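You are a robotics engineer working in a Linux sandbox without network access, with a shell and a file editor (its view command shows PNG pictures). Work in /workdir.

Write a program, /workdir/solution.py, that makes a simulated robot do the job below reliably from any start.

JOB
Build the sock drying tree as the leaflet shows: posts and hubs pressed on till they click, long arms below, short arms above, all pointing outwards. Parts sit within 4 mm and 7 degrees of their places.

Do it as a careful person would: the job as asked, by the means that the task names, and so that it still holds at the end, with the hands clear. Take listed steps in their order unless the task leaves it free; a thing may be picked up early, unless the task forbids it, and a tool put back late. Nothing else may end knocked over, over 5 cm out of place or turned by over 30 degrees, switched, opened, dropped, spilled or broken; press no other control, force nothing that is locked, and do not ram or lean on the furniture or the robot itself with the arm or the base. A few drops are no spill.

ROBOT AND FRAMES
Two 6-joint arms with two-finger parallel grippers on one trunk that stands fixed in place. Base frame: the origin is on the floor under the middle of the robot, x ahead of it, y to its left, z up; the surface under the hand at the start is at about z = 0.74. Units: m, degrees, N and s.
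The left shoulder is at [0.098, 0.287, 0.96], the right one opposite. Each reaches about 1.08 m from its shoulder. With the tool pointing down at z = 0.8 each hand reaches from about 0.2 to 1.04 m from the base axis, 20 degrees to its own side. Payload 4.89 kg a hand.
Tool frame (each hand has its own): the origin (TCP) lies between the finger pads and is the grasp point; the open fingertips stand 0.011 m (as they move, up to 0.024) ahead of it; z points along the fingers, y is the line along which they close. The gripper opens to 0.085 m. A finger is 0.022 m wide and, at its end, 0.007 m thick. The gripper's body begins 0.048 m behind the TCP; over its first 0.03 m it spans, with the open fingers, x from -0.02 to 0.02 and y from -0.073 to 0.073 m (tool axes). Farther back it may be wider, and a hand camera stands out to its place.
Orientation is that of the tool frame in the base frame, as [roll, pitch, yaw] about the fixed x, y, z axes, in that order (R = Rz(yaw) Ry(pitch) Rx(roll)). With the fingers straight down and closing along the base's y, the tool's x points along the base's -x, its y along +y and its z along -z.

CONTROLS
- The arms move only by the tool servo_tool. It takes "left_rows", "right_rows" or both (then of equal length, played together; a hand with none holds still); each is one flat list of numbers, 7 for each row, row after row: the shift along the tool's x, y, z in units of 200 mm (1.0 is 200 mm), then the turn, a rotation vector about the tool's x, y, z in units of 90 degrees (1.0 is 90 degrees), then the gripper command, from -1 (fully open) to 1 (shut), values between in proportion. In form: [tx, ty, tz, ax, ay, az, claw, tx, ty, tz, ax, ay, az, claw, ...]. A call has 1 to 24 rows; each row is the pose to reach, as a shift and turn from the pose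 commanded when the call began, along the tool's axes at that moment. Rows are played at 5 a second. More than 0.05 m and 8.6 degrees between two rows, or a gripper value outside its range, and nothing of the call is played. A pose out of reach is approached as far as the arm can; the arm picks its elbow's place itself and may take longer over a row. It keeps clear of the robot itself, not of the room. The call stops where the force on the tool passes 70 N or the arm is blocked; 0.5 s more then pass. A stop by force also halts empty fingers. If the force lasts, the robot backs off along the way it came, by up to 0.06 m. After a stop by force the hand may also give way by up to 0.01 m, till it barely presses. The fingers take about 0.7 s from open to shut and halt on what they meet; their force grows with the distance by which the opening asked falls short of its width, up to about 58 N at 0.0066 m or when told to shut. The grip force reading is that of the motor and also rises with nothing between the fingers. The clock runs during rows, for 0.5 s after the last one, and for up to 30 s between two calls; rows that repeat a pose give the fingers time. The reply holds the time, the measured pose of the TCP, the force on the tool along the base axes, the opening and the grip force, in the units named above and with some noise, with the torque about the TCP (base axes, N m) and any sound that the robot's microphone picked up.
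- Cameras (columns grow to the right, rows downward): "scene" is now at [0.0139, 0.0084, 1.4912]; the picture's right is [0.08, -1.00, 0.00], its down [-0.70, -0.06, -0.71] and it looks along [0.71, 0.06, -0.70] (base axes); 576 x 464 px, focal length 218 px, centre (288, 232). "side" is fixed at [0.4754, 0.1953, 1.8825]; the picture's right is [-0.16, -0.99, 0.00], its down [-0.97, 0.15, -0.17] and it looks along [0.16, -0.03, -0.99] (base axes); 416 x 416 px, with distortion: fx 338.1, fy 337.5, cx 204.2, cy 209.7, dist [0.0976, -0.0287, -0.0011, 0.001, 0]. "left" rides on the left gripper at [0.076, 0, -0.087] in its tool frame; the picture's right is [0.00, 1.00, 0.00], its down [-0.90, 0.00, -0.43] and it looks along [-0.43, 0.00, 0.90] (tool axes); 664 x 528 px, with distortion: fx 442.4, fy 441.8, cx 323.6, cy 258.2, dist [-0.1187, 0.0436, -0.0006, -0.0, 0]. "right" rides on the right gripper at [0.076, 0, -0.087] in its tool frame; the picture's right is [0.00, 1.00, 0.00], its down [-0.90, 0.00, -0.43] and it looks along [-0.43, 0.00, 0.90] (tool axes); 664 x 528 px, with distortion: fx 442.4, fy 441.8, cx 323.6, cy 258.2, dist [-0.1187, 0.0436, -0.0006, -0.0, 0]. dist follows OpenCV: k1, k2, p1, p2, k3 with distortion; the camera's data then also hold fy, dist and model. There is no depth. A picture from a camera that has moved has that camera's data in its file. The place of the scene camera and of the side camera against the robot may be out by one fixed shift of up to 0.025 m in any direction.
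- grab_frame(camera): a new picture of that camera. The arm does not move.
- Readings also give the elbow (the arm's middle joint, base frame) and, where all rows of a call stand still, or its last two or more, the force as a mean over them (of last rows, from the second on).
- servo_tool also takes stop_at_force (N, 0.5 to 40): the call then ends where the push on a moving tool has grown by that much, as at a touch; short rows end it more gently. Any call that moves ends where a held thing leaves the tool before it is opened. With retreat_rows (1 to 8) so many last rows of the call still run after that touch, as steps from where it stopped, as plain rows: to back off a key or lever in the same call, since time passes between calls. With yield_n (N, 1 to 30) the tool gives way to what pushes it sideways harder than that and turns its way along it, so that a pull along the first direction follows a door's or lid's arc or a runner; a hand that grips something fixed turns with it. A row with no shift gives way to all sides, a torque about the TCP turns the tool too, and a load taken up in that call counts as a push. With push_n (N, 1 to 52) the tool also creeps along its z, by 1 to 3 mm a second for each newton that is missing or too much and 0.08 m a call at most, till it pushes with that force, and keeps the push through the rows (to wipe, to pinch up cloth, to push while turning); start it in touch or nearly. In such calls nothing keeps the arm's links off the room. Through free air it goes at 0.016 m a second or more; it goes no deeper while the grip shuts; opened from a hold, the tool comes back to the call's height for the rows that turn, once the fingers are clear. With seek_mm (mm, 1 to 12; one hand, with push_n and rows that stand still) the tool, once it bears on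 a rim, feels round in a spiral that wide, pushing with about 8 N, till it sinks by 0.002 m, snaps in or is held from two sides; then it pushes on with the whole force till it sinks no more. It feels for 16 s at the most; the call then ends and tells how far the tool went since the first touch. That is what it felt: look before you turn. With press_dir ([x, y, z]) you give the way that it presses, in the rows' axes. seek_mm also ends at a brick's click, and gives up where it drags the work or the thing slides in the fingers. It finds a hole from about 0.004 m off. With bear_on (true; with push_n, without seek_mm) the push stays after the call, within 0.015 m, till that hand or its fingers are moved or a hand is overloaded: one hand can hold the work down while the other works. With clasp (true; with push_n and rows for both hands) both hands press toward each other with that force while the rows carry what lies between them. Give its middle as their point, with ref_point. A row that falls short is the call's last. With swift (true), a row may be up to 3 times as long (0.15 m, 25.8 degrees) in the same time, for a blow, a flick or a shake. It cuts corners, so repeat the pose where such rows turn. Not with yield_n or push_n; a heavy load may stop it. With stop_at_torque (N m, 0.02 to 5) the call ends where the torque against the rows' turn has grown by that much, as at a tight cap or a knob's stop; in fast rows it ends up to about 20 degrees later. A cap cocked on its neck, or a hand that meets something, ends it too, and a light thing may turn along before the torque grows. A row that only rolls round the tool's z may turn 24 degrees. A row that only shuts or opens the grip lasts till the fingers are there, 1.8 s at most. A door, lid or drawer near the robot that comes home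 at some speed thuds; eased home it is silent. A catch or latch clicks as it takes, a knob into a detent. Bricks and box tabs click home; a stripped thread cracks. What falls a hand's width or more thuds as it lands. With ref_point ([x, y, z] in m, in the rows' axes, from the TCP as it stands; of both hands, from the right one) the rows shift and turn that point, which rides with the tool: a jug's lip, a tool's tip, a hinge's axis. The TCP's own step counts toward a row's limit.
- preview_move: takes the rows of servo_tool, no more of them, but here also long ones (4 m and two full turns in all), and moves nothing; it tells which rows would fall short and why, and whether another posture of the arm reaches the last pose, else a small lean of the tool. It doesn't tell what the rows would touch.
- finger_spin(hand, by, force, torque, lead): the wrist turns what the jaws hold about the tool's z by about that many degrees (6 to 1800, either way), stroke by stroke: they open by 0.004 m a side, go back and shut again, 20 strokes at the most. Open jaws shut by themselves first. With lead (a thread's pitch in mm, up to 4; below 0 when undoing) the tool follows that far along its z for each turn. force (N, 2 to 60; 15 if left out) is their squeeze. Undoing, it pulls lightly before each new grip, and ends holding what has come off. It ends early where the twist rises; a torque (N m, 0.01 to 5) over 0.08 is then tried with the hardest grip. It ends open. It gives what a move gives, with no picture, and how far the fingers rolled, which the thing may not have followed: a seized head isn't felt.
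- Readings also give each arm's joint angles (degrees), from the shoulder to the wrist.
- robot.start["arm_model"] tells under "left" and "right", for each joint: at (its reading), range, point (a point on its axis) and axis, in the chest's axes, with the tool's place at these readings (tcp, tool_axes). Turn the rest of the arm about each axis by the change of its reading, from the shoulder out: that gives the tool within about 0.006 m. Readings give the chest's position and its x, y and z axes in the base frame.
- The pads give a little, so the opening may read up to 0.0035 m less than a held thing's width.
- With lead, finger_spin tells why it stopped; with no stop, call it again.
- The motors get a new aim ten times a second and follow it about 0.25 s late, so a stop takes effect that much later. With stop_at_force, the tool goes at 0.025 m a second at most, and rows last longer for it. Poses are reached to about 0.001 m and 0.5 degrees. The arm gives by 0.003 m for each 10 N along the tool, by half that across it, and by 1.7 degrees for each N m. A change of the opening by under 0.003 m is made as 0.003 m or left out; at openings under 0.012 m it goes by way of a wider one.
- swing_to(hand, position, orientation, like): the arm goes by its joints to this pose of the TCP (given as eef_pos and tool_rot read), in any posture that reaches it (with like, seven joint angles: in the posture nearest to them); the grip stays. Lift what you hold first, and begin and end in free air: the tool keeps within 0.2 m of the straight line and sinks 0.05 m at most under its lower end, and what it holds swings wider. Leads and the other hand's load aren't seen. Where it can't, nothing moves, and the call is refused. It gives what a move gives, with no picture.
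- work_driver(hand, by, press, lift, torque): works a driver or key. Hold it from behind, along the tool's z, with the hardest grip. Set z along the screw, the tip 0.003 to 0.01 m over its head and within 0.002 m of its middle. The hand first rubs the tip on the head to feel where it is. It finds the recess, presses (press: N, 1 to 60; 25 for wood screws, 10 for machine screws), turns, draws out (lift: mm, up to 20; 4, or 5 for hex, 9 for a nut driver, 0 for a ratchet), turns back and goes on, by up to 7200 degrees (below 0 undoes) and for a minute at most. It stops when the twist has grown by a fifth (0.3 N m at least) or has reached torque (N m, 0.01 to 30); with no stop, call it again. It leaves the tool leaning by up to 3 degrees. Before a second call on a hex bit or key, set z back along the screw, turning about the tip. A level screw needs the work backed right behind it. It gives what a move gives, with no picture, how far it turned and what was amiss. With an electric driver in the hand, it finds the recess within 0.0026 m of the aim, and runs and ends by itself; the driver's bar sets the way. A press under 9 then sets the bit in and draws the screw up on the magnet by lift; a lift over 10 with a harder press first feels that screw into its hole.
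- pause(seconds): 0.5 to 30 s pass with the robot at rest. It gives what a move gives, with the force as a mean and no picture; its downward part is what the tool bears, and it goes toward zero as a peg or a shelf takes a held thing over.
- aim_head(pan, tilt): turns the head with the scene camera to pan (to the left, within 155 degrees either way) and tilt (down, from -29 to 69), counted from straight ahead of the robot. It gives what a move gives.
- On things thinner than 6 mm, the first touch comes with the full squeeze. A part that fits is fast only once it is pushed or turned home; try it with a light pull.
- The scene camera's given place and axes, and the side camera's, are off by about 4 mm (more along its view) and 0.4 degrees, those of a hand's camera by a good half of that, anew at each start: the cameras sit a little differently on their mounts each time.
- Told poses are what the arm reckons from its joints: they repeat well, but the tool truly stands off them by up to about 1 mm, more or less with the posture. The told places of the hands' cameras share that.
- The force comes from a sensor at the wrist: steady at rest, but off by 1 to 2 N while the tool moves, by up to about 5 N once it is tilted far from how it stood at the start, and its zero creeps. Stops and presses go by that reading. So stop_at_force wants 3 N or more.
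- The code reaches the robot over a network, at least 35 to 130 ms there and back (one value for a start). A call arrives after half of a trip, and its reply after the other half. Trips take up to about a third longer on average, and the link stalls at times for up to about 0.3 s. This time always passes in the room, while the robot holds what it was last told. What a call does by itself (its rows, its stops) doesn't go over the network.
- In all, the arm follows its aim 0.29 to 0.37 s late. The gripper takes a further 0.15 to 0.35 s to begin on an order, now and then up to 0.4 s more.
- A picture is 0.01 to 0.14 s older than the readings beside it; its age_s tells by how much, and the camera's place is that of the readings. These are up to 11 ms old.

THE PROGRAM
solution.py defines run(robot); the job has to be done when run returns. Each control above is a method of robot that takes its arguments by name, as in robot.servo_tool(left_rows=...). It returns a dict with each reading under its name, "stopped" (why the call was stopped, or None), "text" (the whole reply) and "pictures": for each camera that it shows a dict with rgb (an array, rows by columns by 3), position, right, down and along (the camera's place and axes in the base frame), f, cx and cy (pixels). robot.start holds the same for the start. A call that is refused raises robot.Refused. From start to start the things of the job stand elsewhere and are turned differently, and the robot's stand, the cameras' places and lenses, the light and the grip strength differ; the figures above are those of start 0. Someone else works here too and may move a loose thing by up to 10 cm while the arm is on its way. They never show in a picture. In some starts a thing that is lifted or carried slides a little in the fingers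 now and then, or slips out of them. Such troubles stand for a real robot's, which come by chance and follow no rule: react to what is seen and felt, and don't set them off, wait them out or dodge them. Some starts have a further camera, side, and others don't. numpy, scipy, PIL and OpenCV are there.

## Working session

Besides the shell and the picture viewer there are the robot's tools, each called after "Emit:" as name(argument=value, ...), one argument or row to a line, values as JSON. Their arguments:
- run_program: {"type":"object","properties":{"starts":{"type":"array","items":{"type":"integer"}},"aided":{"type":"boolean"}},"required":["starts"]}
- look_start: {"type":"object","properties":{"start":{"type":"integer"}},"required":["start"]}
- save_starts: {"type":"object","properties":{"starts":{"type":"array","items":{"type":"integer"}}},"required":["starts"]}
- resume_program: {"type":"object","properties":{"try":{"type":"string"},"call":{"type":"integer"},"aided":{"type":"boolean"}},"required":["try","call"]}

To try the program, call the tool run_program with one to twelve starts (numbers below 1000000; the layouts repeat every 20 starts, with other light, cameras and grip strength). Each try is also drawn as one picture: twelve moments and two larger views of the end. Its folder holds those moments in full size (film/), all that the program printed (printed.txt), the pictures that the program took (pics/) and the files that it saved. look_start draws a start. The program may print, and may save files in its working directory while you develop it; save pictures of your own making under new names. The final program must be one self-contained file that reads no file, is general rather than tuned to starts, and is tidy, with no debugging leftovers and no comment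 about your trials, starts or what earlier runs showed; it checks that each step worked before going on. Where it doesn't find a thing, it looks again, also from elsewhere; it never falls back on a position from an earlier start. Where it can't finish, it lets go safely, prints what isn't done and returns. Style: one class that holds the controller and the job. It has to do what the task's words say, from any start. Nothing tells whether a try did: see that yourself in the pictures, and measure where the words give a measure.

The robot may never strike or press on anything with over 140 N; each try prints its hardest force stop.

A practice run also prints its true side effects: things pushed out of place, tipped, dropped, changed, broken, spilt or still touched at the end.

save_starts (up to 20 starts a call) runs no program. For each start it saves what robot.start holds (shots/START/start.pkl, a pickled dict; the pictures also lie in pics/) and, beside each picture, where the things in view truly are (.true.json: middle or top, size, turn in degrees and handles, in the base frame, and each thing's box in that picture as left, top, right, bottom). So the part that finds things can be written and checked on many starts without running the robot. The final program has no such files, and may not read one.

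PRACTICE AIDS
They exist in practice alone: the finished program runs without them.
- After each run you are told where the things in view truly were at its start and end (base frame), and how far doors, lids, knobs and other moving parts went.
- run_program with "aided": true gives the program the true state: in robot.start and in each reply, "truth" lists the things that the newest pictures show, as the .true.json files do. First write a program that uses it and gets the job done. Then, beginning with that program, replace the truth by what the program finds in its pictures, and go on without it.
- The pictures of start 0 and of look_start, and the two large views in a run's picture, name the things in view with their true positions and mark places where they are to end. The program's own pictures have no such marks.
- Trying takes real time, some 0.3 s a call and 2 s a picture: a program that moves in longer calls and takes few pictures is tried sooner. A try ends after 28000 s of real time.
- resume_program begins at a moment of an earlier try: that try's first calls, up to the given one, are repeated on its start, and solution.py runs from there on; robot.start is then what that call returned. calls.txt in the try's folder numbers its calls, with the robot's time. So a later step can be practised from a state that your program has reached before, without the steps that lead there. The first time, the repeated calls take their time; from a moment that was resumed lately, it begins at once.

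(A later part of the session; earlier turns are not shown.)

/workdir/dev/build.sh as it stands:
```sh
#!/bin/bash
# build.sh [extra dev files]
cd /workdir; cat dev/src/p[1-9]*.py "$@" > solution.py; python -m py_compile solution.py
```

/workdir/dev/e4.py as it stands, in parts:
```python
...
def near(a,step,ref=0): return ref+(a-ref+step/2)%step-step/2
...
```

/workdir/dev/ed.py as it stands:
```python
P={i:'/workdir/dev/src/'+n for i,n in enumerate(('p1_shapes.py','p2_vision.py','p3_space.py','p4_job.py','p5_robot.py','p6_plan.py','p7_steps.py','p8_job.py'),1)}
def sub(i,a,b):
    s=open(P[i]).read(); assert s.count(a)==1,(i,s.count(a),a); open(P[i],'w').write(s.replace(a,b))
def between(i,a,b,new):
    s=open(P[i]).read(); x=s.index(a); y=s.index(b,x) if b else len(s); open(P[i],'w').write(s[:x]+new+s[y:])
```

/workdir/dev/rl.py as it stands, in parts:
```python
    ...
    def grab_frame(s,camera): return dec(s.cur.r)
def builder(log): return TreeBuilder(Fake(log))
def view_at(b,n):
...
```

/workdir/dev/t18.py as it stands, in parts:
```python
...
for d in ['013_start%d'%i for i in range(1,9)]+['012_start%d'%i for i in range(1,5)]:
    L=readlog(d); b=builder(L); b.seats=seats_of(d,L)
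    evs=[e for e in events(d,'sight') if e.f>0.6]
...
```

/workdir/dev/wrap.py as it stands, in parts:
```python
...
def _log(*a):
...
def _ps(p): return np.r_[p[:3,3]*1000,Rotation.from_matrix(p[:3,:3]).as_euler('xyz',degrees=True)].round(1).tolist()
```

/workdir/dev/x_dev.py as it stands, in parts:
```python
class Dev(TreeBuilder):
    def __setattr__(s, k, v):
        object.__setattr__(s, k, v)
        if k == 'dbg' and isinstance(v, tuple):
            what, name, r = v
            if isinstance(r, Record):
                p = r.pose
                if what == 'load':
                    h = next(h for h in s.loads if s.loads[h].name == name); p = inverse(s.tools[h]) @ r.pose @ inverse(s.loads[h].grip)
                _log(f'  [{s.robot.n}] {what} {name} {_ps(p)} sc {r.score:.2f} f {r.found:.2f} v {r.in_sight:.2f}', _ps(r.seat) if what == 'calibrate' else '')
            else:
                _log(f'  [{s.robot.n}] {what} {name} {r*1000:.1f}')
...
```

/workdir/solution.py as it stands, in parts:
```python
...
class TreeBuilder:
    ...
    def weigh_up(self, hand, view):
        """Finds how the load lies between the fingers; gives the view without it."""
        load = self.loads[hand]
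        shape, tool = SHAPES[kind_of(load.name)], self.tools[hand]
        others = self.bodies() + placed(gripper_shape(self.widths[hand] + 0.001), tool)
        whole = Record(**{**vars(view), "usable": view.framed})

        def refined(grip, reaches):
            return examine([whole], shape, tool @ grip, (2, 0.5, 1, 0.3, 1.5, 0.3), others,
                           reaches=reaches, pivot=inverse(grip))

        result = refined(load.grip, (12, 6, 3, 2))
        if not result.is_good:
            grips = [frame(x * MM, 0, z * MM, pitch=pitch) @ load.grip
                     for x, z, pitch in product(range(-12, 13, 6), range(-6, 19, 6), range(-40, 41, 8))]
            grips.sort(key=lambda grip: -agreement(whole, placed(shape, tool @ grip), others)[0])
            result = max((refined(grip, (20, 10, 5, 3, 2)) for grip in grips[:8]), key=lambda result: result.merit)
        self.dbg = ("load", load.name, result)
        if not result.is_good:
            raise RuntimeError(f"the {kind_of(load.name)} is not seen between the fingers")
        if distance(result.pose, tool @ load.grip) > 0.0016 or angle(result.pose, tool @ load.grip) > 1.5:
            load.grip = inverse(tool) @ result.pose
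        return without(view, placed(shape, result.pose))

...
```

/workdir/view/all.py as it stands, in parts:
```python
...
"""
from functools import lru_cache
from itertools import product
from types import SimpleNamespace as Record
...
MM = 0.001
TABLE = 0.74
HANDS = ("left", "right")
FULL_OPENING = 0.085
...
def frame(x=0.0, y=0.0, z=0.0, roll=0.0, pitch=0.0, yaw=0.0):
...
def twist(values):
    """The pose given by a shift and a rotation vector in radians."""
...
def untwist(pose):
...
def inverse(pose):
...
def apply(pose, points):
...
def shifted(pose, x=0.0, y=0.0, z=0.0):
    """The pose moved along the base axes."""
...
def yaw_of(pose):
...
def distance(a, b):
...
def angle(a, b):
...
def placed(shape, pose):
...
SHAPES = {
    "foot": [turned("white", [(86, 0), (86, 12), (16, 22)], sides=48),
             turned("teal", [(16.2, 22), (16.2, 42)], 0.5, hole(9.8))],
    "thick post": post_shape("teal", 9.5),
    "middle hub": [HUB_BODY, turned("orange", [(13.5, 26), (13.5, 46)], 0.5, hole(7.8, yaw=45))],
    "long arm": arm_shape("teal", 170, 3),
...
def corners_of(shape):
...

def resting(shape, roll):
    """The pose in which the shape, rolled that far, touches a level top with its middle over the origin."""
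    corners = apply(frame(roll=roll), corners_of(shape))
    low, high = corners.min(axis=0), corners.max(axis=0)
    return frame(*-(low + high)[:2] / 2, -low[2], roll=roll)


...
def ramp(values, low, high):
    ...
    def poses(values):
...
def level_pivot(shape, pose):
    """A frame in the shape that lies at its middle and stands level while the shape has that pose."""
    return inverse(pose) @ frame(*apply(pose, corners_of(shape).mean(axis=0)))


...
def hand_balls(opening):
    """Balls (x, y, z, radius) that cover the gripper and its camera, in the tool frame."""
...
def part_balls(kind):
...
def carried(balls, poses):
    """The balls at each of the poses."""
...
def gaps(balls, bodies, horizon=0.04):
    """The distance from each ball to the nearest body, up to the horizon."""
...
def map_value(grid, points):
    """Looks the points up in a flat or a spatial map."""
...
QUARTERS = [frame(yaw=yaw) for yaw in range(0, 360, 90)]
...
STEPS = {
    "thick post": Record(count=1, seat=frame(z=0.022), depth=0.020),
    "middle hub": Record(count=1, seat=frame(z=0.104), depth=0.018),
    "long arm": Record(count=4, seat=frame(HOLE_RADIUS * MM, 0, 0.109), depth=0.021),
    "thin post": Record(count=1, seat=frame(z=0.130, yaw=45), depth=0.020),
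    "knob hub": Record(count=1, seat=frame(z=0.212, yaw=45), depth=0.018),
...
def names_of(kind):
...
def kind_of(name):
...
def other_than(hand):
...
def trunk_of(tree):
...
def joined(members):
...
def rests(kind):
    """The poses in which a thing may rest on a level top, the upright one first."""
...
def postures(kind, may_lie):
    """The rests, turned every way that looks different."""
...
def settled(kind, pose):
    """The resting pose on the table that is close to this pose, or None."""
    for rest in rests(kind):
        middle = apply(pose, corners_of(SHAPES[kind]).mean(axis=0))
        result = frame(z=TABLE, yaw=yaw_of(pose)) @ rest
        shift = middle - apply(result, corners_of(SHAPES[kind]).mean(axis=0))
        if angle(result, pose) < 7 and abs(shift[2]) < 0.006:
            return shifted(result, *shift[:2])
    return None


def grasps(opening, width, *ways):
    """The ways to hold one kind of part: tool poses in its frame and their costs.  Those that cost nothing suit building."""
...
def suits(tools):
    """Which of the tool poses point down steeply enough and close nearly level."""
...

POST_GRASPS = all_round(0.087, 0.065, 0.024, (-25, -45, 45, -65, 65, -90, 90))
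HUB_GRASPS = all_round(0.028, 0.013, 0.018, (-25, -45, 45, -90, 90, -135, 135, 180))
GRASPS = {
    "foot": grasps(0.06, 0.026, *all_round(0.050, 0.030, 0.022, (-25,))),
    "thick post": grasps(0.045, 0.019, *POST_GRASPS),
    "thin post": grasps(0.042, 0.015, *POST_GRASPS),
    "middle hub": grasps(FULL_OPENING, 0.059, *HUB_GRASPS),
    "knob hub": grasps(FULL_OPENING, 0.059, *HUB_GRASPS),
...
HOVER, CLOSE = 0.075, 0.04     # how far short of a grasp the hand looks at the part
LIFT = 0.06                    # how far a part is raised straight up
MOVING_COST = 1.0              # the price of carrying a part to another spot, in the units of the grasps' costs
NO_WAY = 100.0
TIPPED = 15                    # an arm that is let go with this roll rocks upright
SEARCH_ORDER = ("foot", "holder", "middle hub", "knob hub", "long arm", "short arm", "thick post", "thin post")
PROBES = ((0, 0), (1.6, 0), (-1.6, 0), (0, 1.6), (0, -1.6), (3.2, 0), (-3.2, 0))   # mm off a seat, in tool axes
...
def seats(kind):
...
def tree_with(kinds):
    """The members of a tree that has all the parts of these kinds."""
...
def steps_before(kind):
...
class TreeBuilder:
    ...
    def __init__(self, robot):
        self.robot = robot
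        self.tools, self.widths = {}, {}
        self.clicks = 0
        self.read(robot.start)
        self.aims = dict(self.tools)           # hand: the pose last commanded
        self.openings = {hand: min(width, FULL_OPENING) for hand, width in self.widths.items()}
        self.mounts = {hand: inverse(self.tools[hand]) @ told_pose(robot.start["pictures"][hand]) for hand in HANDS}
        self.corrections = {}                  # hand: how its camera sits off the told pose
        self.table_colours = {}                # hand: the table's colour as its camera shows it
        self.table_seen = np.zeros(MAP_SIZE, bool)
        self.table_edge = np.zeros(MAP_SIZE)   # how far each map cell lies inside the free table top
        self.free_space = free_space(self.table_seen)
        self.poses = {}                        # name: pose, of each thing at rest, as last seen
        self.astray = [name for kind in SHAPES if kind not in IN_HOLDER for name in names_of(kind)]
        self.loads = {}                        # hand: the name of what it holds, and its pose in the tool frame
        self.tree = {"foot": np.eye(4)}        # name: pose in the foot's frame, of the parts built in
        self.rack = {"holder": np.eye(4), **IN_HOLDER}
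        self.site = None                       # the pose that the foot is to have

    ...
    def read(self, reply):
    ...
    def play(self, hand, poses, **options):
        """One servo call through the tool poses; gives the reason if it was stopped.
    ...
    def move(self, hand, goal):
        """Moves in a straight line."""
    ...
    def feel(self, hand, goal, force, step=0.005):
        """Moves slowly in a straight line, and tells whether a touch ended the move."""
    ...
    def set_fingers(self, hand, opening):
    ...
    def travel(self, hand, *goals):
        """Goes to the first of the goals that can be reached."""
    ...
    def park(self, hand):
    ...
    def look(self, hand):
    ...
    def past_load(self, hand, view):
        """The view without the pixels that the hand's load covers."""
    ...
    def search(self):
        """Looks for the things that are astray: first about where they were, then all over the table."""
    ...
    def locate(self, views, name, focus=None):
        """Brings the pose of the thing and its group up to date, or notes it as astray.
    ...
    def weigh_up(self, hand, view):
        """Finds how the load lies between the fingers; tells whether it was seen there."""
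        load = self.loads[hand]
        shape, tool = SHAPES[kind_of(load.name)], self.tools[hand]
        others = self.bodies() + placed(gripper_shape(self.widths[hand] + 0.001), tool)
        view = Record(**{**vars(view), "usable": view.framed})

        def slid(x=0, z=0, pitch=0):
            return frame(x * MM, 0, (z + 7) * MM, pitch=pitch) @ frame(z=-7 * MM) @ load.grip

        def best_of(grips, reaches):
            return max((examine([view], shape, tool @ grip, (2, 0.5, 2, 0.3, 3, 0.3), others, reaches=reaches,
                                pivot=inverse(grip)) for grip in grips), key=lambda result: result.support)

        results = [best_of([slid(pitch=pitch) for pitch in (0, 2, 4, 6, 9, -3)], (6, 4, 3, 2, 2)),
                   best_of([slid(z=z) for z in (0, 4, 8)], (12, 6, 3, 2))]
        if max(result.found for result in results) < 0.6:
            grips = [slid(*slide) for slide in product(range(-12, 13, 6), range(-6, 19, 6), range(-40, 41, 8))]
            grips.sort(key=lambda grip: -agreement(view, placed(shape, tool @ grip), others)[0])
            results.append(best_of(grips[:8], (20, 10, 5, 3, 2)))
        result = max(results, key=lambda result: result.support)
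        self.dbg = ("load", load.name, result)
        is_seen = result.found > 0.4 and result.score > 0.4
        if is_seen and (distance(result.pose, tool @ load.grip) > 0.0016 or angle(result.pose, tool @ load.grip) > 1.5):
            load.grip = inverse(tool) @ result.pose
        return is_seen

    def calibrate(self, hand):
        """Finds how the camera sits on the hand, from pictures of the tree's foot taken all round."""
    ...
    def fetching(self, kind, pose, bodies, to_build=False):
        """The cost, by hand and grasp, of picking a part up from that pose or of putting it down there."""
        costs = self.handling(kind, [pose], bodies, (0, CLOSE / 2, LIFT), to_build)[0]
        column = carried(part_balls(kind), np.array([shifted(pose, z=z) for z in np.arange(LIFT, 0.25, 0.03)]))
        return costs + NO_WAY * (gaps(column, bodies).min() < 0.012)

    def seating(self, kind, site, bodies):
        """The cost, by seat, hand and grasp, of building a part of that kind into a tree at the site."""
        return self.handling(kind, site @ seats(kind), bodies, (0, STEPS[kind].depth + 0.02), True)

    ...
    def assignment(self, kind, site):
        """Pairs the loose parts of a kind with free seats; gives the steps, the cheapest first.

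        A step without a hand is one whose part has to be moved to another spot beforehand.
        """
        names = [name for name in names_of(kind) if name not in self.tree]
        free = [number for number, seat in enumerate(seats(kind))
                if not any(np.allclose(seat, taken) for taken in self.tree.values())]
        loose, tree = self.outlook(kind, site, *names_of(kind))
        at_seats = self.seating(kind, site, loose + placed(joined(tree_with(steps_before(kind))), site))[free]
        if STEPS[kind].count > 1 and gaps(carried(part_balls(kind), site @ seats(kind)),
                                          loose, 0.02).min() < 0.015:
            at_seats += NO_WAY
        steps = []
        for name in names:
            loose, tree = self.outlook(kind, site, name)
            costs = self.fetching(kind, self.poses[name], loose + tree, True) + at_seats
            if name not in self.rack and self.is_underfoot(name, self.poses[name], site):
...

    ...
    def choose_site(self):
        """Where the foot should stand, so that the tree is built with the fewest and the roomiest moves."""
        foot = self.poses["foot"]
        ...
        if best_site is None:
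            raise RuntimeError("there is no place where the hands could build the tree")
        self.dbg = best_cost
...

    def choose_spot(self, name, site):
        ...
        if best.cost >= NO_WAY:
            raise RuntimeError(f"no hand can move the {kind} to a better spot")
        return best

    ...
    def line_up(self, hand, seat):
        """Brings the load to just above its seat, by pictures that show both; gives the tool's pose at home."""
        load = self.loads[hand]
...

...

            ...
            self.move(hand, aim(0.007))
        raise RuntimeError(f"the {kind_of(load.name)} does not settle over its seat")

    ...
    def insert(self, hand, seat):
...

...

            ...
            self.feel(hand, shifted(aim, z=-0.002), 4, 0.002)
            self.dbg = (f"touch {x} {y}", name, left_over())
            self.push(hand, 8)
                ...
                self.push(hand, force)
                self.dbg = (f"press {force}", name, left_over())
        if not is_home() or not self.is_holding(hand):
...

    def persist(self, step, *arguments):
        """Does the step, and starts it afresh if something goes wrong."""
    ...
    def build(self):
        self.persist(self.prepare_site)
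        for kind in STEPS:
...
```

```bash
cd /workdir/dev && cat > src/p6_plan.py <<'EOF'

    # ----- Planning -----

    def handling(self, ways, poses, bodies, rise, to_build):
        """The cost, by pose of the part, hand and grasp, of getting at it there and of raising it that far."""
        tools = np.asarray(poses)[:, None] @ ways.tools
        chosen = suits(tools) & ((ways.costs == 0) | (not to_build))
        costs = np.full((len(HANDS), *chosen.shape), NO_WAY)
        tools = np.concatenate([tools[chosen], tools[chosen] @ frame(z=-0.03), frame(z=rise) @ tools[chosen]])
        for number, hand in enumerate(HANDS if chosen.any() else ()):
            room = (self.room(hand, tools, ways.opening, bodies) * [1, 1, 3]).min(axis=1).reshape(3, -1).min(axis=0)
            cost = ways.costs[np.nonzero(chosen)[1]] + 2 * ramp(-room, -0.015, 0) ** 2
            costs[number][chosen] = np.where(room > 0.002, cost, NO_WAY)
        return costs.swapaxes(0, 1)

    def fetching(self, kind, pose, bodies, to_build=False, ways=None):
        """The cost, by hand and grasp, of picking a part up from that pose or of putting it down there."""
        costs = self.handling(ways or GRASPS[kind], [pose], bodies, LIFT, to_build)[0]
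        column = carried(part_balls(kind), np.array([shifted(pose, z=z) for z in np.arange(LIFT, 0.25, 0.03)]))
        return costs + OVERHANG_COST * (gaps(column, bodies).min() < 0.012)

    def seating(self, kind, site, loose):
        """The cost, by seat, hand and grasp, of building a part of that kind into a tree at the site."""
        bodies = loose + placed(joined(tree_with(steps_before(kind))), site)
        return self.handling(GRASPS[kind], site @ seats(kind), bodies, STEPS[kind].depth + 0.02, True)

    def outlook(self, kind, site, *left_out):
        """The loose bodies, and those of the tree, when parts of that kind are built in at the site."""
        kinds = steps_before(kind) + [kind] * (STEPS[kind].count > 1)
        gone = [name for name in self.poses if kind_of(name) in ("foot", *steps_before(kind))]
        return self.bodies(*gone, *self.tree, *left_out), placed(joined(tree_with(kinds)), site)

    def free_seats(self, kind):
        return [number for number, seat in enumerate(seats(kind))
                if not any(np.allclose(seat, taken) for taken in self.tree.values())]

    def assignment(self, kind, site):
        """Pairs the loose parts of a kind with free seats; gives the steps, the cheapest first.

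        A step without a hand is one whose part has to be moved to another spot beforehand.
        """
        names, free = [name for name in names_of(kind) if name not in self.tree], self.free_seats(kind)
        loose, _ = self.outlook(kind, site, *names_of(kind))
        at_seats = self.seating(kind, site, loose)[free]
        if STEPS[kind].count > 1 and gaps(carried(part_balls(kind), site @ seats(kind)), loose).min() < 0.015:
            at_seats += NO_WAY
        steps = []
        for name in names:
            loose, tree = self.outlook(kind, site, name)
            is_on_table = self.poses[name][2, 3] < TABLE + 0.08
            costs = self.fetching(kind, self.poses[name], loose + tree if is_on_table else self.bodies(name), True) + at_seats
            if name not in self.rack and self.is_underfoot(name, site):
                costs += NO_WAY
            for number, cost, at_seat in zip(free, costs, at_seats):
                hand, grasp = np.unravel_index(cost.argmin(), cost.shape)
                by_detour = at_seat.min() + MOVING_COST * (1 + 4 * (name in self.rack))
                is_direct = cost.min() < min(OVERHANG_COST, NO_WAY)
                steps.append(Record(name=name, seat=seats(kind)[number], grasp=grasp,
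                                    hand=HANDS[hand] if is_direct else None, cost=cost.min() if is_direct else by_detour))
        table = np.array([step.cost for step in steps]).reshape(len(names), len(free))
        return sorted((steps[row * len(free) + column] for row, column in zip(*linear_sum_assignment(table))),
                      key=lambda step: step.cost)

    def is_underfoot(self, name, site):
        """Whether the part is in the way of a foot that has yet to be moved to the site."""
        balls = carried(part_balls(kind_of(name)), self.poses[name][None])
        return distance(site, self.poses["foot"]) > 0.005 and gaps(balls, placed(SHAPES["foot"], site)).min() < 0.012

    def leaving(self, name, bodies):
        """Where the part is, the ways to hold it, and by hand and way the cost of taking it from there."""
        ways = GRASPS[kind_of(name)]
        for hand, load in self.loads.items():
            if load.name == name:
                return Record(pose=self.tools[hand] @ load.grip, ways=grasps(ways.opening, ways.width, (inverse(load.grip), 0)),
                              costs=np.array([[NO_WAY * (other != hand)] for other in HANDS]))
        return Record(pose=self.poses[name], ways=ways, costs=self.fetching(kind_of(name), self.poses[name], bodies))

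    def transfer(self, name, start, spots, bodies):
        """The cheapest way to carry a part from its start to one of the spots, among these bodies."""
        costs = np.array([self.fetching(kind_of(name), spot, bodies, ways=start.ways) for spot in spots]) + start.costs
        spot, hand, grasp = np.unravel_index(costs.argmin(), costs.shape)
        return Record(cost=costs.min(), spot=spots[spot], hand=HANDS[hand], grasp=grasp)

    def foot_transfer(self, site, bodies):
        return self.transfer("foot", self.leaving("foot", bodies), site @ np.array(QUARTERS), bodies)

    def choose_site(self):
        """Where the foot should stand, so that the tree is built with the fewest and the roomiest moves."""
        foot = self.poses["foot"]
        loose = [name for name in self.poses if name not in self.rack and name not in self.tree]
        sites = [(0.0, foot)] if settled("foot", foot) is not None else []
        for x, y in product(np.arange(0.44, 0.8, 0.025), np.arange(-0.25, 0.26, 0.025)):
            site = frame(x, y, TABLE)
            if map_value(self.table_edge, [[x, y]])[0] > 0.11 and not self.is_underfoot("holder", site):
                least = MOVING_COST * (1 + sum(self.is_underfoot(name, site) for name in loose))
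                sites += [(least + distance(site, foot), site @ frame(yaw=yaw)) for yaw in range(0, 90, 15)]
        best_cost, best_site = NO_WAY, None
        for least, site in sorted(sites, key=lambda item: item[0]):
            if least > best_cost - 0.5:
                break
            cost = 0.0 if site is foot else MOVING_COST + distance(site, foot)
            for kind in reversed(STEPS):
                if cost < best_cost:
                    cost += sum(step.cost for step in self.assignment(kind, site))
            if cost < best_cost and site is not foot:
                staying = self.bodies("foot", *(name for name in loose if self.is_underfoot(name, site)))
                cost += self.foot_transfer(site, staying).cost
            if cost < best_cost:
                best_cost, best_site = cost, site
        if best_site is None:
            raise RuntimeError("there is no place where the hands could build the tree")
        self.dbg = best_cost
        return best_site

    def prospects(self, name):
        """A function that tells what it will cost to build the part in from an upright pose."""
        kind = kind_of(name)
        if kind == "foot":
            return lambda pose: 0
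        loose, tree = self.outlook(kind, self.site, name)
        at_seats = self.seating(kind, self.site, loose)
        at_seats = at_seats[at_seats.min(axis=(1, 2)) < NO_WAY]

        def cost(pose):
            by_seat = (self.fetching(kind, pose, loose + tree, True) + at_seats).min(axis=(1, 2))
            if by_seat.min(initial=NO_WAY) >= OVERHANG_COST:
                return NO_WAY
            return np.minimum(by_seat, 2).mean() - at_seats.min(axis=(1, 2)).mean()
        return cost

    def choose_spot(self, name):
        """A way to carry the part to a free spot, as upright as can be, from which it can go on to the tree."""
        kind, bodies = kind_of(name), self.bodies(name)
        shape, start = SHAPES[kind], self.leaving(name, bodies)
        keep_off = bodies + placed(SHAPES["foot"][:kind != "foot"], self.site)
        places = [frame(x, y, TABLE, yaw=yaw) for x, y, yaw
                  in product(np.arange(0.42, 0.9, 0.04), np.arange(-0.52, 0.53, 0.04), range(0, 360, 45))]
        efforts = [distance(place, frame(*middle_of(shape, start.pose)))
                   + angle(place, frame(yaw=yaw_of(start.pose))) / 900 for place in places]
        upright, onward = self.prospects(name), np.zeros(len(GRASPS[kind].costs), bool)
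        for roll in (0, TIPPED, -TIPPED, 90, -90, 180) if "arm" in kind else (0, 90, -90, 180):
            rest, outcome = resting(shape, roll), resting(shape, 90 * round(roll / 90))
            best = Record(cost=NO_WAY)
            for number in np.argsort(efforts) if (start.costs[:, fits_rest(start.ways, rest)] < NO_WAY).any() else ():
                place, balls = places[number], carried(part_balls(kind), places[number] @ rest[None])
                if efforts[number] > best.cost - 0.1 - (roll != 0):
                    break
                if map_value(self.table_edge, balls).min() < 0.04 or gaps(balls, keep_off).min() < 0.03:
                    continue
                later = (upright(place @ outcome) if abs(roll) < 90
                         else self.fetching(kind, place @ outcome, bodies)[:, onward].min(initial=NO_WAY))
                if later < NO_WAY:
                    way = self.transfer(name, start, [place @ rest], bodies)
                    way.cost, way.outcome = way.cost + efforts[number] + later, place @ outcome
                    best = min(best, way, key=lambda way: way.cost)
            if best.cost < NO_WAY:
                return best
            onward |= fits_rest(GRASPS[kind], rest)
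        raise RuntimeError(f"no hand can move the {kind} to a better spot")
EOF
cat > src/p7_steps.py <<'EOF'

    # ----- Handling -----

    def is_holding(self, hand):
        return abs(self.widths[hand] - GRASPS[kind_of(self.loads[hand].name)].width) < 0.004

    def pick(self, hand, name, grasp):
        """Looks at the part twice on the way to it, takes it and lifts it."""
        kind, planned = kind_of(name), self.poses[name]
        ways = GRASPS[kind]
        hold = ways.tools[grasp]
        self.picks[name] += 1
        if self.picks[name] > MOST_PICKS:
            raise RuntimeError(f"the {kind} has been tried too often")
        self.park(other_than(hand))
        self.openings[hand] = ways.opening
        for gap in (HOVER, CLOSE):
            self.travel(hand, *(self.poses[name] @ hold @ frame(z=-back) for back in (gap, CLOSE, 0.03)))
            self.locate([self.look(hand)], name)
            if distance(self.poses[name], planned) > 0.02 or angle(self.poses[name], planned) > 10:
                raise RuntimeError(f"the {kind} has been moved")
        target = self.poses[name] @ hold
        self.move(hand, target @ frame(z=-0.03))
        if self.feel(hand, target, 7):
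            raise RuntimeError(f"the fingers met something on the way to the {kind}")
        self.set_fingers(hand, 0)
        if abs(self.widths[hand] - ways.width) > 0.004:
            raise RuntimeError(f"the fingers did not close on the {kind}")
        offset = untwist(inverse(self.tools[hand]) @ target) * [1, 0, 1, 0, 1, 0]
        self.loads[hand] = Record(name=name, grip=twist(offset) @ inverse(hold))
        self.rack.pop(name, None)
        del self.poses[name]
        self.move(hand, shifted(self.aims[hand], z=LIFT))
        if not self.is_holding(hand):
            raise RuntimeError(f"the {kind} has slipped in the fingers")

    def release(self, hand, pose):
        """Opens the fingers and draws them clear, leaving the load at that pose."""
        name = self.loads.pop(hand).name
        self.poses[name] = pose
        self.set_fingers(hand, GRASPS[kind_of(name)].opening)
        self.move(hand, self.aims[hand] @ frame(z=-CLOSE))

    def put_down(self, hand, spot, outcome):
        """Lowers the load to the spot till it touches, lets go, and sees that it has come to rest as the outcome."""
        load = self.loads[hand]

        def aim(height):
            return shifted(spot @ inverse(load.grip), z=height)

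        self.travel(hand, aim(LIFT))
        self.weigh_up(hand, self.look(hand))
        self.move(hand, aim(LIFT - 0.005))
        if not self.feel(hand, aim(0.005), 7):
            self.feel(hand, aim(-0.012), 4, 0.001)
        elif self.is_holding(hand):
            self.weigh_up(hand, self.look(hand))
        self.release(hand, outcome)
        self.locate([self.look(hand)], load.name)

    def shift_aside(self, name):
        way = self.choose_spot(name)
        _log("spot", name, way.hand, way.grasp, _ps(way.spot), round(way.cost, 2))
        if way.hand not in self.loads:
            self.pick(way.hand, name, way.grasp)
        self.put_down(way.hand, way.spot, way.outcome)

    def line_up(self, hand, seat):
        """Brings the load to just above its seat, by pictures that show both; gives the tool's pose at home."""
        load = self.loads[hand]
        step = STEPS[kind_of(load.name)]

        def aim(height):
            return shifted(self.poses["foot"] @ seat @ inverse(load.grip), z=step.depth + height)

        self.travel(hand, aim(0.018) @ frame(x=-0.04 * (step.count == 1)), aim(0.018))
        views = []
        for _ in range(5):
            view = self.look(hand)
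            if not self.weigh_up(hand, view):
                raise RuntimeError(f"the {kind_of(load.name)} is not seen between the fingers")
            views = views[:1] + [self.past_load(hand, view)]
            self.locate(views, "foot", list(trunk_of(self.tree))[-2:])
            if len(views) > 1 and distance(self.tools[hand], aim(0.007)) < 0.002:
                return aim(-step.depth)
            if distance(self.poses["foot"], self.site) > 0.02:
                raise RuntimeError("the tree has been moved")
            self.move(hand, aim(0.007))
        raise RuntimeError(f"the {kind_of(load.name)} does not settle over its seat")

    def push(self, hand, force):
        down = [float(value) for value in -self.tools[hand][2, :3]]
        self.play(hand, [self.aims[hand]] * 7, push_n=force, press_dir=down)

    def left_over(self, hand, home):
        return self.tools[hand][2, 3] - home[2, 3]

    def enter(self, hand, home, depth):
        """Lowers the load into its seat, feeling about for it if need be; gives the tool's pose at home."""
        for x, y in PROBES:
            aim = home @ frame(x * MM, y * MM)
            self.move(hand, shifted(aim, z=depth + 0.004))
            self.feel(hand, shifted(aim, z=-0.002), 4, 0.002)
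            self.dbg = (f"touch {x} {y}", self.loads[hand].name, self.left_over(hand, home))
            self.push(hand, 8)
            self.dbg = ("push", self.loads[hand].name, self.left_over(hand, home))
            if not self.is_holding(hand):
                break
            if self.left_over(hand, home) < depth - 0.004:
                return aim
            self.move(hand, shifted(aim, z=depth + 0.007))
        raise RuntimeError(f"the {kind_of(self.loads[hand].name)} did not enter its seat")

    def press_on(self, hand, home, clicks):
        """Presses harder and harder till a click is heard; without one, a light pull tells whether the load is fast."""
        for force in (20, 35, 50, 52):
            if self.clicks == clicks:
                self.push(hand, force)
                self.dbg = (f"press {force}", self.loads[hand].name, self.left_over(hand, home))
        if self.clicks > clicks:
            return True
        self.move(hand, self.tools[hand])
        return self.feel(hand, shifted(self.aims[hand], z=0.008), 4, 0.0005)

    def ease_in(self, hand, home, mouth):
        """Rocks an arm whose peg jams about the hole's mouth, till it slides down."""
        for tilt in (-2, -2, -2, 8):
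            if self.left_over(hand, home) > 0.0025:
                self.move(hand, shifted(mouth @ frame(pitch=tilt) @ inverse(mouth) @ self.tools[hand], z=0.002))
                self.push(hand, 8)
                self.dbg = (f"ease {tilt}", self.loads[hand].name, self.left_over(hand, home))

    def insert(self, hand, seat):
        """Puts the load into its seat and lets go.  A part that is not fast stays a loose one till it is seen to sit."""
        load = self.loads[hand]
        step = STEPS[kind_of(load.name)]
        home, clicks = self.line_up(hand, seat), self.clicks
        home = self.enter(hand, home, step.depth)
        place = self.poses["foot"] @ seat
        if step.count > 1:
            self.ease_in(hand, home, place @ frame(z=step.depth))
        elif self.press_on(hand, home, clicks):
            self.tree[load.name] = seat
        self.release(hand, place if load.name in self.tree else shifted(place, z=self.left_over(hand, home)))
        if load.name not in self.tree:
            self.locate([self.look(hand)], load.name)

    # ----- The job -----

    def prepare_site(self):
        """Clears a site, makes every part fit to be fetched, and stands the foot there."""
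        for hand in HANDS:
            if hand not in self.corrections:
                self.calibrate(hand)
        self.site = self.choose_site()
        _log("site", _ps(self.site), self.dbg)
        for kind in STEPS:
            for step in self.assignment(kind, self.site):
                if not step.hand:
                    self.shift_aside(step.name)
        if self.site is not self.poses["foot"]:
            way = self.foot_transfer(self.site, self.bodies("foot"))
            self.pick(way.hand, "foot", way.grasp)
            self.put_down(way.hand, way.spot, way.spot)
            for hand in HANDS:
                self.calibrate(hand)

    def add_part(self, kind):
        """Takes one step towards having all the parts of that kind in the tree."""
        if len(self.tree) == 1 and distance(self.poses["foot"], self.site) > 0.02:
            self.prepare_site()
        self.site = self.poses["foot"]
        step = self.assignment(kind, self.site)[0]
        if step.hand:
            self.pick(step.hand, step.name, step.grasp)
            self.insert(step.hand, step.seat)
        else:
            self.shift_aside(step.name)

    def count_in(self, kind):
        """Counts the arms that were seen to sit in their places as parts of the tree; tells whether the step is done."""
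        for name, seat in product(names_of(kind), seats(kind)):
            if "arm" in kind and name not in self.tree and name not in self.astray and name in self.poses:
                place = self.poses["foot"] @ seat
                if distance(self.poses[name], place) < 0.01: _log("   seated", name, _ps(inverse(place) @ self.poses[name]))
                if distance(self.poses[name], place) < 0.0035 and angle(self.poses[name], place) < 5:
                    self.tree[name], self.poses[name] = seat, place
        return all(name in self.tree for name in names_of(kind))

    def withdraw(self, hand):
        """Notes a load that is gone as astray, and draws the hand clear of whatever it is near."""
        if hand in self.loads:
            self.set_fingers(hand, 0)
            if self.widths[hand] < 0.003:
                name = self.loads.pop(hand).name
                self.poses[name] = frame(*self.tools[hand][:2, 3], TABLE)
                self.astray.append(name)
        if hand not in self.loads and self.openings[hand] == 0:
            self.set_fingers(hand, min(self.widths[hand] + 0.022, FULL_OPENING))
        room = self.room(hand, self.tools[hand][None], self.widths[hand], self.bodies(), self.loads.get(hand))[0]
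        if room[1] < 0.015 or room[2] < 0.04:
            self.move(hand, shifted(self.aims[hand], z=CLOSE) if hand in self.loads else self.aims[hand] @ frame(z=-CLOSE))

    def regain(self):
        """Gets back to a state with the hands empty and every thing's place known."""
        for hand in HANDS:
            self.withdraw(hand)
        self.search()
        for load in list(self.loads.values()):
            self.shift_aside(load.name)

    def persist(self, step, *arguments):
        """Does the step; if something goes wrong, sets things in order and tells that it has to be done afresh."""
        try:
            step(*arguments)
            return True
        except (RuntimeError, self.robot.Refused) as trouble:
            _log("TROUBLE", self.robot.n, trouble)
            self.setbacks += 1
            if self.setbacks > MOST_SETBACKS:
                raise
        while not self.persist(self.regain):
            pass
        return False

    def build(self):
        self.persist(self.search)
        while not self.persist(self.prepare_site):
            pass
        for kind in STEPS:
            while not self.count_in(kind):
                self.persist(self.add_part, kind)
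        for hand in HANDS:
            self.park(hand)
EOF
python - <<'EOF'
import os; os.chdir('/workdir/dev')
from ed import *
between(7,'    def persist(self','    def build','''    def attempt(self, step, *arguments):
        """Does the step and tells whether it worked.  After a setback things are set in order again."""
        for work in chain([lambda: step(*arguments)], repeat(self.regain)):
            try:
                work()
                return work != self.regain
            except (RuntimeError, self.robot.Refused) as trouble:
                _log("TROUBLE", self.robot.n, trouble)
                self.setbacks += 1
                if self.setbacks > MOST_SETBACKS:
                    raise

''')
s=open(P[7]).read().replace('self.persist','self.attempt'); open(P[7],'w').write(s)
sub(1,'from functools','from collections import Counter\nfrom functools')
sub(1,'import product','import chain, product, repeat')
sub(1,'''def resting(shape, roll):''','''def middle_of(shape, pose):
    corners = corners_of(shape)
    return apply(pose, (corners.min(axis=0) + corners.max(axis=0)) / 2)


def resting(shape, roll):''')
sub(2,'frame(*apply(pose, corners_of(shape).mean(axis=0)))','frame(*middle_of(shape, pose))')
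between(4,'        middle = apply(pose, corners_of','        if angle(result','''        result = frame(z=TABLE, yaw=yaw_of(pose)) @ rest
        shift = middle_of(SHAPES[kind], pose) - middle_of(SHAPES[kind], result)
''')
sub(4,'''POST_GRASPS =''','''def fits_rest(ways, rest):
    """Which of the ways to hold a part leave the hand clear of the top that it rests on."""
    balls = carried(hand_balls(ways.opening), rest @ ways.tools)
    return suits(rest @ ways.tools) & ((balls[..., 2] - balls[..., 3]).min(axis=1) > 0.001)


POST_GRASPS =''')
sub(4,'NO_WAY = 100.0\n','''OVERHANG_COST = 20.0           # the price of having something above a part
NO_WAY = 100.0
MOST_PICKS, MOST_SETBACKS = 10, 25
''')
sub(5,'''        self.clicks = 0
''','''        self.clicks, self.setbacks, self.picks = 0, 0, Counter()
''')
sub(5,'''        is_seen = result.found > 0.4 and result.score > 0.4
        if is_seen and (distance(result.pose, tool @ load.grip) > 0.0016 or angle(result.pose, tool @ load.grip) > 1.5):
            load.grip = inverse(tool) @ result.pose
        return is_seen
''','''        if result.found < 0.4 or result.score < 0.4:
            return False
        shift, turn = distance(result.pose, tool @ load.grip), angle(result.pose, tool @ load.grip)
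        if shift > 0.0016 or turn > 1.5:
            load.grip = inverse(tool) @ result.pose
        if shift > 0.01 or turn > 7:
            raise RuntimeError(f"the {kind_of(load.name)} has slid far in the fingers")
        return True
''')
sub(6,'min(OVERHANG_COST, NO_WAY)','OVERHANG_COST')
EOF
sed -i 's/b\.seats=/b.corrections=/' t*.py; cat t3.py; ls ../view/*.pkl | head -30
cat > t22.py <<'EOF'
from rl import *
for k in STEPS:
    print(k,[round(np.degrees(np.arctan2(r[2,1],r[2,2]))) for r in rests(k)],len(postures(k,False)),len(postures(k,True)),len(GRASPS[k].costs))
    for roll in (0,15,-15,90,-90,107,129,180):
        r=resting(SHAPES[k],roll); print('   ',roll,np.nonzero(fits_rest(GRASPS[k],r))[0].tolist())
EOF
python t22.py
```

```text
exec(open('/workdir/dev/rl.py').read())
def synthetic(s):
    b=TreeBuilder(Record(start=load(s))); T=truth(s); cnt={}
    P=dict()
    for t in T:
        k,p=true_pose(t)
        if 'arm' in k: cnt[k]=cnt.get(k,0)+1; P[f'{k} {cnt[k]}']=p
        else: P[k]=p
    if 'holder' not in P: P['holder']=P['thick post']@inverse(IN_HOLDER['thick post'])
    if distance(P['holder']@IN_HOLDER['thick post'],P['thick post'])>.01: P['holder']=P['holder']@frame(yaw=180)
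    lf=P.pop('leaflet',None); b.poses=P; b.note('holder',P['holder'])
    xs=[apply(bd.pose,bd.corners) for bd in b.bodies()]; xs=np.concatenate(xs)
    if lf is None: lf=frame(xs[np.abs(xs[:,1])<.25,0].max()+.12,0.03,TABLE,yaw=-90)
    m=map_points(); l=np.abs(apply(inverse(lf),m)); x0=min(xs[:,0].min()-.03,lf[0,3]-.57)
    b.table_seen=(m[...,0]>x0)&(m[...,0]<x0+.71)&(np.abs(m[...,1]-(xs[:,1].max()+xs[:,1].min())/2)<.69)&~((l[...,0]<.21)&(l[...,1]<.097))
    b.map_table(); return b
if __name__=='__main__' and 'NOMAIN' not in globals():
  for s in map(int,sys.argv[1:]):
    b=synthetic(s); t=time.time()
    try: site=b.choose_site()
    except RuntimeError as e: print(s,e); continue
    steps=[st for k in STEPS for st in b.assignment(k,site)]
    print(s,f'{time.time()-t:.1f}s cost {b.dbg:.2f} moved {distance(site,b.poses["foot"]):.2f}',ps(site)[[0,1,5]],''.join(st.hand[0] if st.hand else '*' for st in steps),flush=True)
../view/stock_0.pkl
../view/stock_1.pkl
thick post [0, 90, -90, -180] 15 90 32
    0 [0, 1, 2, 3, 4, 5, 6, 7, 8, 11, 12, 13, 14, 15, 18, 19, 20, 21, 22, 25, 26, 27, 28, 29]
    15 [0, 1, 2, 3, 4, 5, 6, 7, 8, 11, 12, 13, 15, 18, 19, 20, 21, 22, 25, 26, 27, 28]
    -15 [0, 1, 2, 3, 4, 5, 6, 7, 8, 11, 12, 13, 14, 18, 19, 20, 21, 22, 25, 26, 27, 29]
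    90 [13, 15, 17, 25, 26, 28, 30]
    -90 [11, 12, 14, 16, 27, 29, 31]
    107 [15, 17, 26, 28, 30]
    129 [17, 28, 30]
    180 []
middle hub [0, -90, 90, -129, 129, -180] 9 90 36
    0 [0, 1, 2, 3, 4, 5, 6, 12, 13, 14, 20, 21, 22, 28, 29, 30]
    15 [0, 1, 2, 3, 4, 5, 6, 12, 14, 20, 21, 22, 28, 29, 30]
    -15 [0, 1, 2, 3, 4, 5, 6, 12, 13, 14, 20, 21, 22, 28, 30]
    90 [14, 16, 18, 28, 29, 31, 33]
    -90 [12, 13, 15, 17, 30, 32, 34]
    107 [16, 18, 29, 31, 33]
    129 [16, 18, 19, 31, 33, 35]
    180 [9, 10, 11, 17, 18, 19, 25, 26, 27, 33, 34, 35]
long arm [0, -90, 90, -107, 107, -180] 60 360 44
    0 [0, 1, 2, 3, 4, 5, 6, 7, 8, 9, 10, 11]
    15 [0, 1, 2, 3, 4, 5, 6, 7, 8, 9, 10, 11, 12, 13, 28, 29]
    -15 [0, 1, 2, 3, 4, 5, 6, 7, 8, 9, 10, 11, 14, 15, 30, 31]
    90 [12, 13, 16, 17, 20, 21, 28, 29, 32, 33, 36, 37]
    -90 [14, 15, 18, 19, 22, 23, 30, 31, 34, 35, 38, 39]
    107 [12, 13, 16, 17, 20, 21, 28, 29, 32, 33, 36, 37]
    129 [16, 17, 20, 21, 24, 25, 26, 27, 32, 33, 36, 37, 40, 41, 42, 43]
    180 [20, 21, 22, 23, 24, 25, 26, 27, 36, 37, 38, 39, 40, 41, 42, 43]
thin post [0, 90, -90, -180] 15 90 32
    0 [0, 1, 2, 3, 4, 5, 6, 7, 8, 11, 12, 13, 14, 15, 18, 19, 20, 21, 22, 25, 26, 27, 28, 29]
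    15 [0, 1, 2, 3, 4, 5, 6, 7, 8, 11, 12, 13, 15, 18, 19, 20, 21, 22, 25, 26, 27, 28]
    -15 [0, 1, 2, 3, 4, 5, 6, 7, 8, 11, 12, 13, 14, 18, 19, 20, 21, 22, 25, 26, 27, 29]
    90 [13, 15, 17, 26, 28, 30]
    -90 [12, 14, 16, 27, 29, 31]
    107 [15, 17, 26, 28, 30]
    129 [17, 28, 30]
    180 []
knob hub [0, -90, 90, -126, 126, -180] 9 90 36
    0 [0, 1, 2, 3, 4, 5, 6, 12, 13, 14, 20, 21, 22, 28, 29, 30]
    15 [0, 1, 2, 3, 4, 5, 6, 12, 14, 20, 21, 22, 28, 29, 30]
    -15 [0, 1, 2, 3, 4, 5, 6, 12, 13, 14, 20, 21, 22, 28, 30]
    90 [14, 16, 18, 28, 29, 31, 33]
    -90 [12, 13, 15, 17, 30, 32, 34]
    107 [16, 18, 29, 31, 33]
    129 [16, 18, 19, 31, 33, 35]
    180 [9, 10, 11, 17, 18, 19, 25, 26, 27, 33, 34, 35]
short arm [0, -90, 90, -107, 107, -180] 60 360 44
    0 [0, 1, 2, 3, 4, 5, 6, 7, 8, 9, 10, 11]
    15 [0, 1, 2, 3, 4, 5, 6, 7, 8, 9, 10, 11, 12, 13, 28, 29]
    -15 [0, 1, 2, 3, 4, 5, 6, 7, 8, 9, 10, 11, 14, 15, 30, 31]
    90 [12, 13, 16, 17, 20, 21, 28, 29, 32, 33, 36, 37]
    -90 [14, 15, 18, 19, 22, 23, 30, 31, 34, 35, 38, 39]
    107 [12, 13, 16, 17, 20, 21, 28, 29, 32, 33, 36, 37]
    129 [16, 17, 20, 21, 24, 25, 26, 27, 32, 33, 36, 37, 40, 41, 42, 43]
    180 [20, 21, 22, 23, 24, 25, 26, 27, 36, 37, 38, 39, 40, 41, 42, 43]
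```

```bash
cd /workdir/dev && (python t3.py 0 1 2 3 4 5 6 7 8 9 > /tmp/a.txt 2>&1 & python t3.py 10 11 12 13 14 15 16 17 18 19 > /tmp/b.txt 2>&1; wait; cat /tmp/a.txt /tmp/b.txt); sed -i 's/p = r.pose$/p = getattr(r, "raw", r.pose)/' wrap.py; ./build.sh dev/wrap.py dev/x_dev.py
```

```text
0 20.3s cost 3.51 moved 0.06 [690. 100.  60.] l*lll*lrrrrl
1 26.3s cost 3.75 moved 0.04 [615. 100.  45.] llrllllrrrr*
2 1.7s cost 1.72 moved 0.01 [715. -75.  30.] lllllllrlrrr
3 14.0s cost 2.58 moved 0.00 [ 657.  114. -152.] llll**lrrrll
4 17.2s cost 3.35 moved 0.02 [715. 175.  15.] llllrlllrll*
5 20.8s cost 4.87 moved 0.11 [640.  50.  30.] lllllllrrr**
6 20.7s cost 3.62 moved 0.17 [ 615. -150.   45.] lrrll*lrrrr*
7 17.8s cost 3.20 moved 0.06 [615. 125.  75.] llllrllrrrlr
8 6.9s cost 2.14 moved 0.16 [640.  -0.  30.] lrlllllrrrrr
9 4.3s cost 1.56 moved 0.12 [ 740. -100.   75.] lrllrrrrrrlr
10 6.8s cost 1.71 moved 0.10 [540. -25.  45.] llrllllrrlrr
11 4.5s cost 2.47 moved 0.02 [740. -25.  75.] llllrllrrrr*
12 18.5s cost 4.63 moved 0.19 [665.  25.  45.] l*lllll*rrr*
13 25.4s cost 4.24 moved 0.28 [565. 100.  45.] lrlll*lrrrr*
14 3.7s cost 2.46 moved 0.02 [740.  75.   0.] lrlll*lrllll
15 24.8s cost 4.58 moved 0.14 [640. 125.  60.] l*lll*lrrrr*
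16 15.7s cost 3.51 moved 0.06 [740. -50.  30.] lrlll*lrrrr*
17 5.4s cost 2.51 moved 0.06 [740.  25.  45.] lllllllrrlr*
18 0.9s cost 1.47 moved 0.03 [715. -25.  15.] lrlllllrlrrr
19 2.4s cost 2.19 moved 0.04 [765. -50.  60.] lllrrllrrrlr
```

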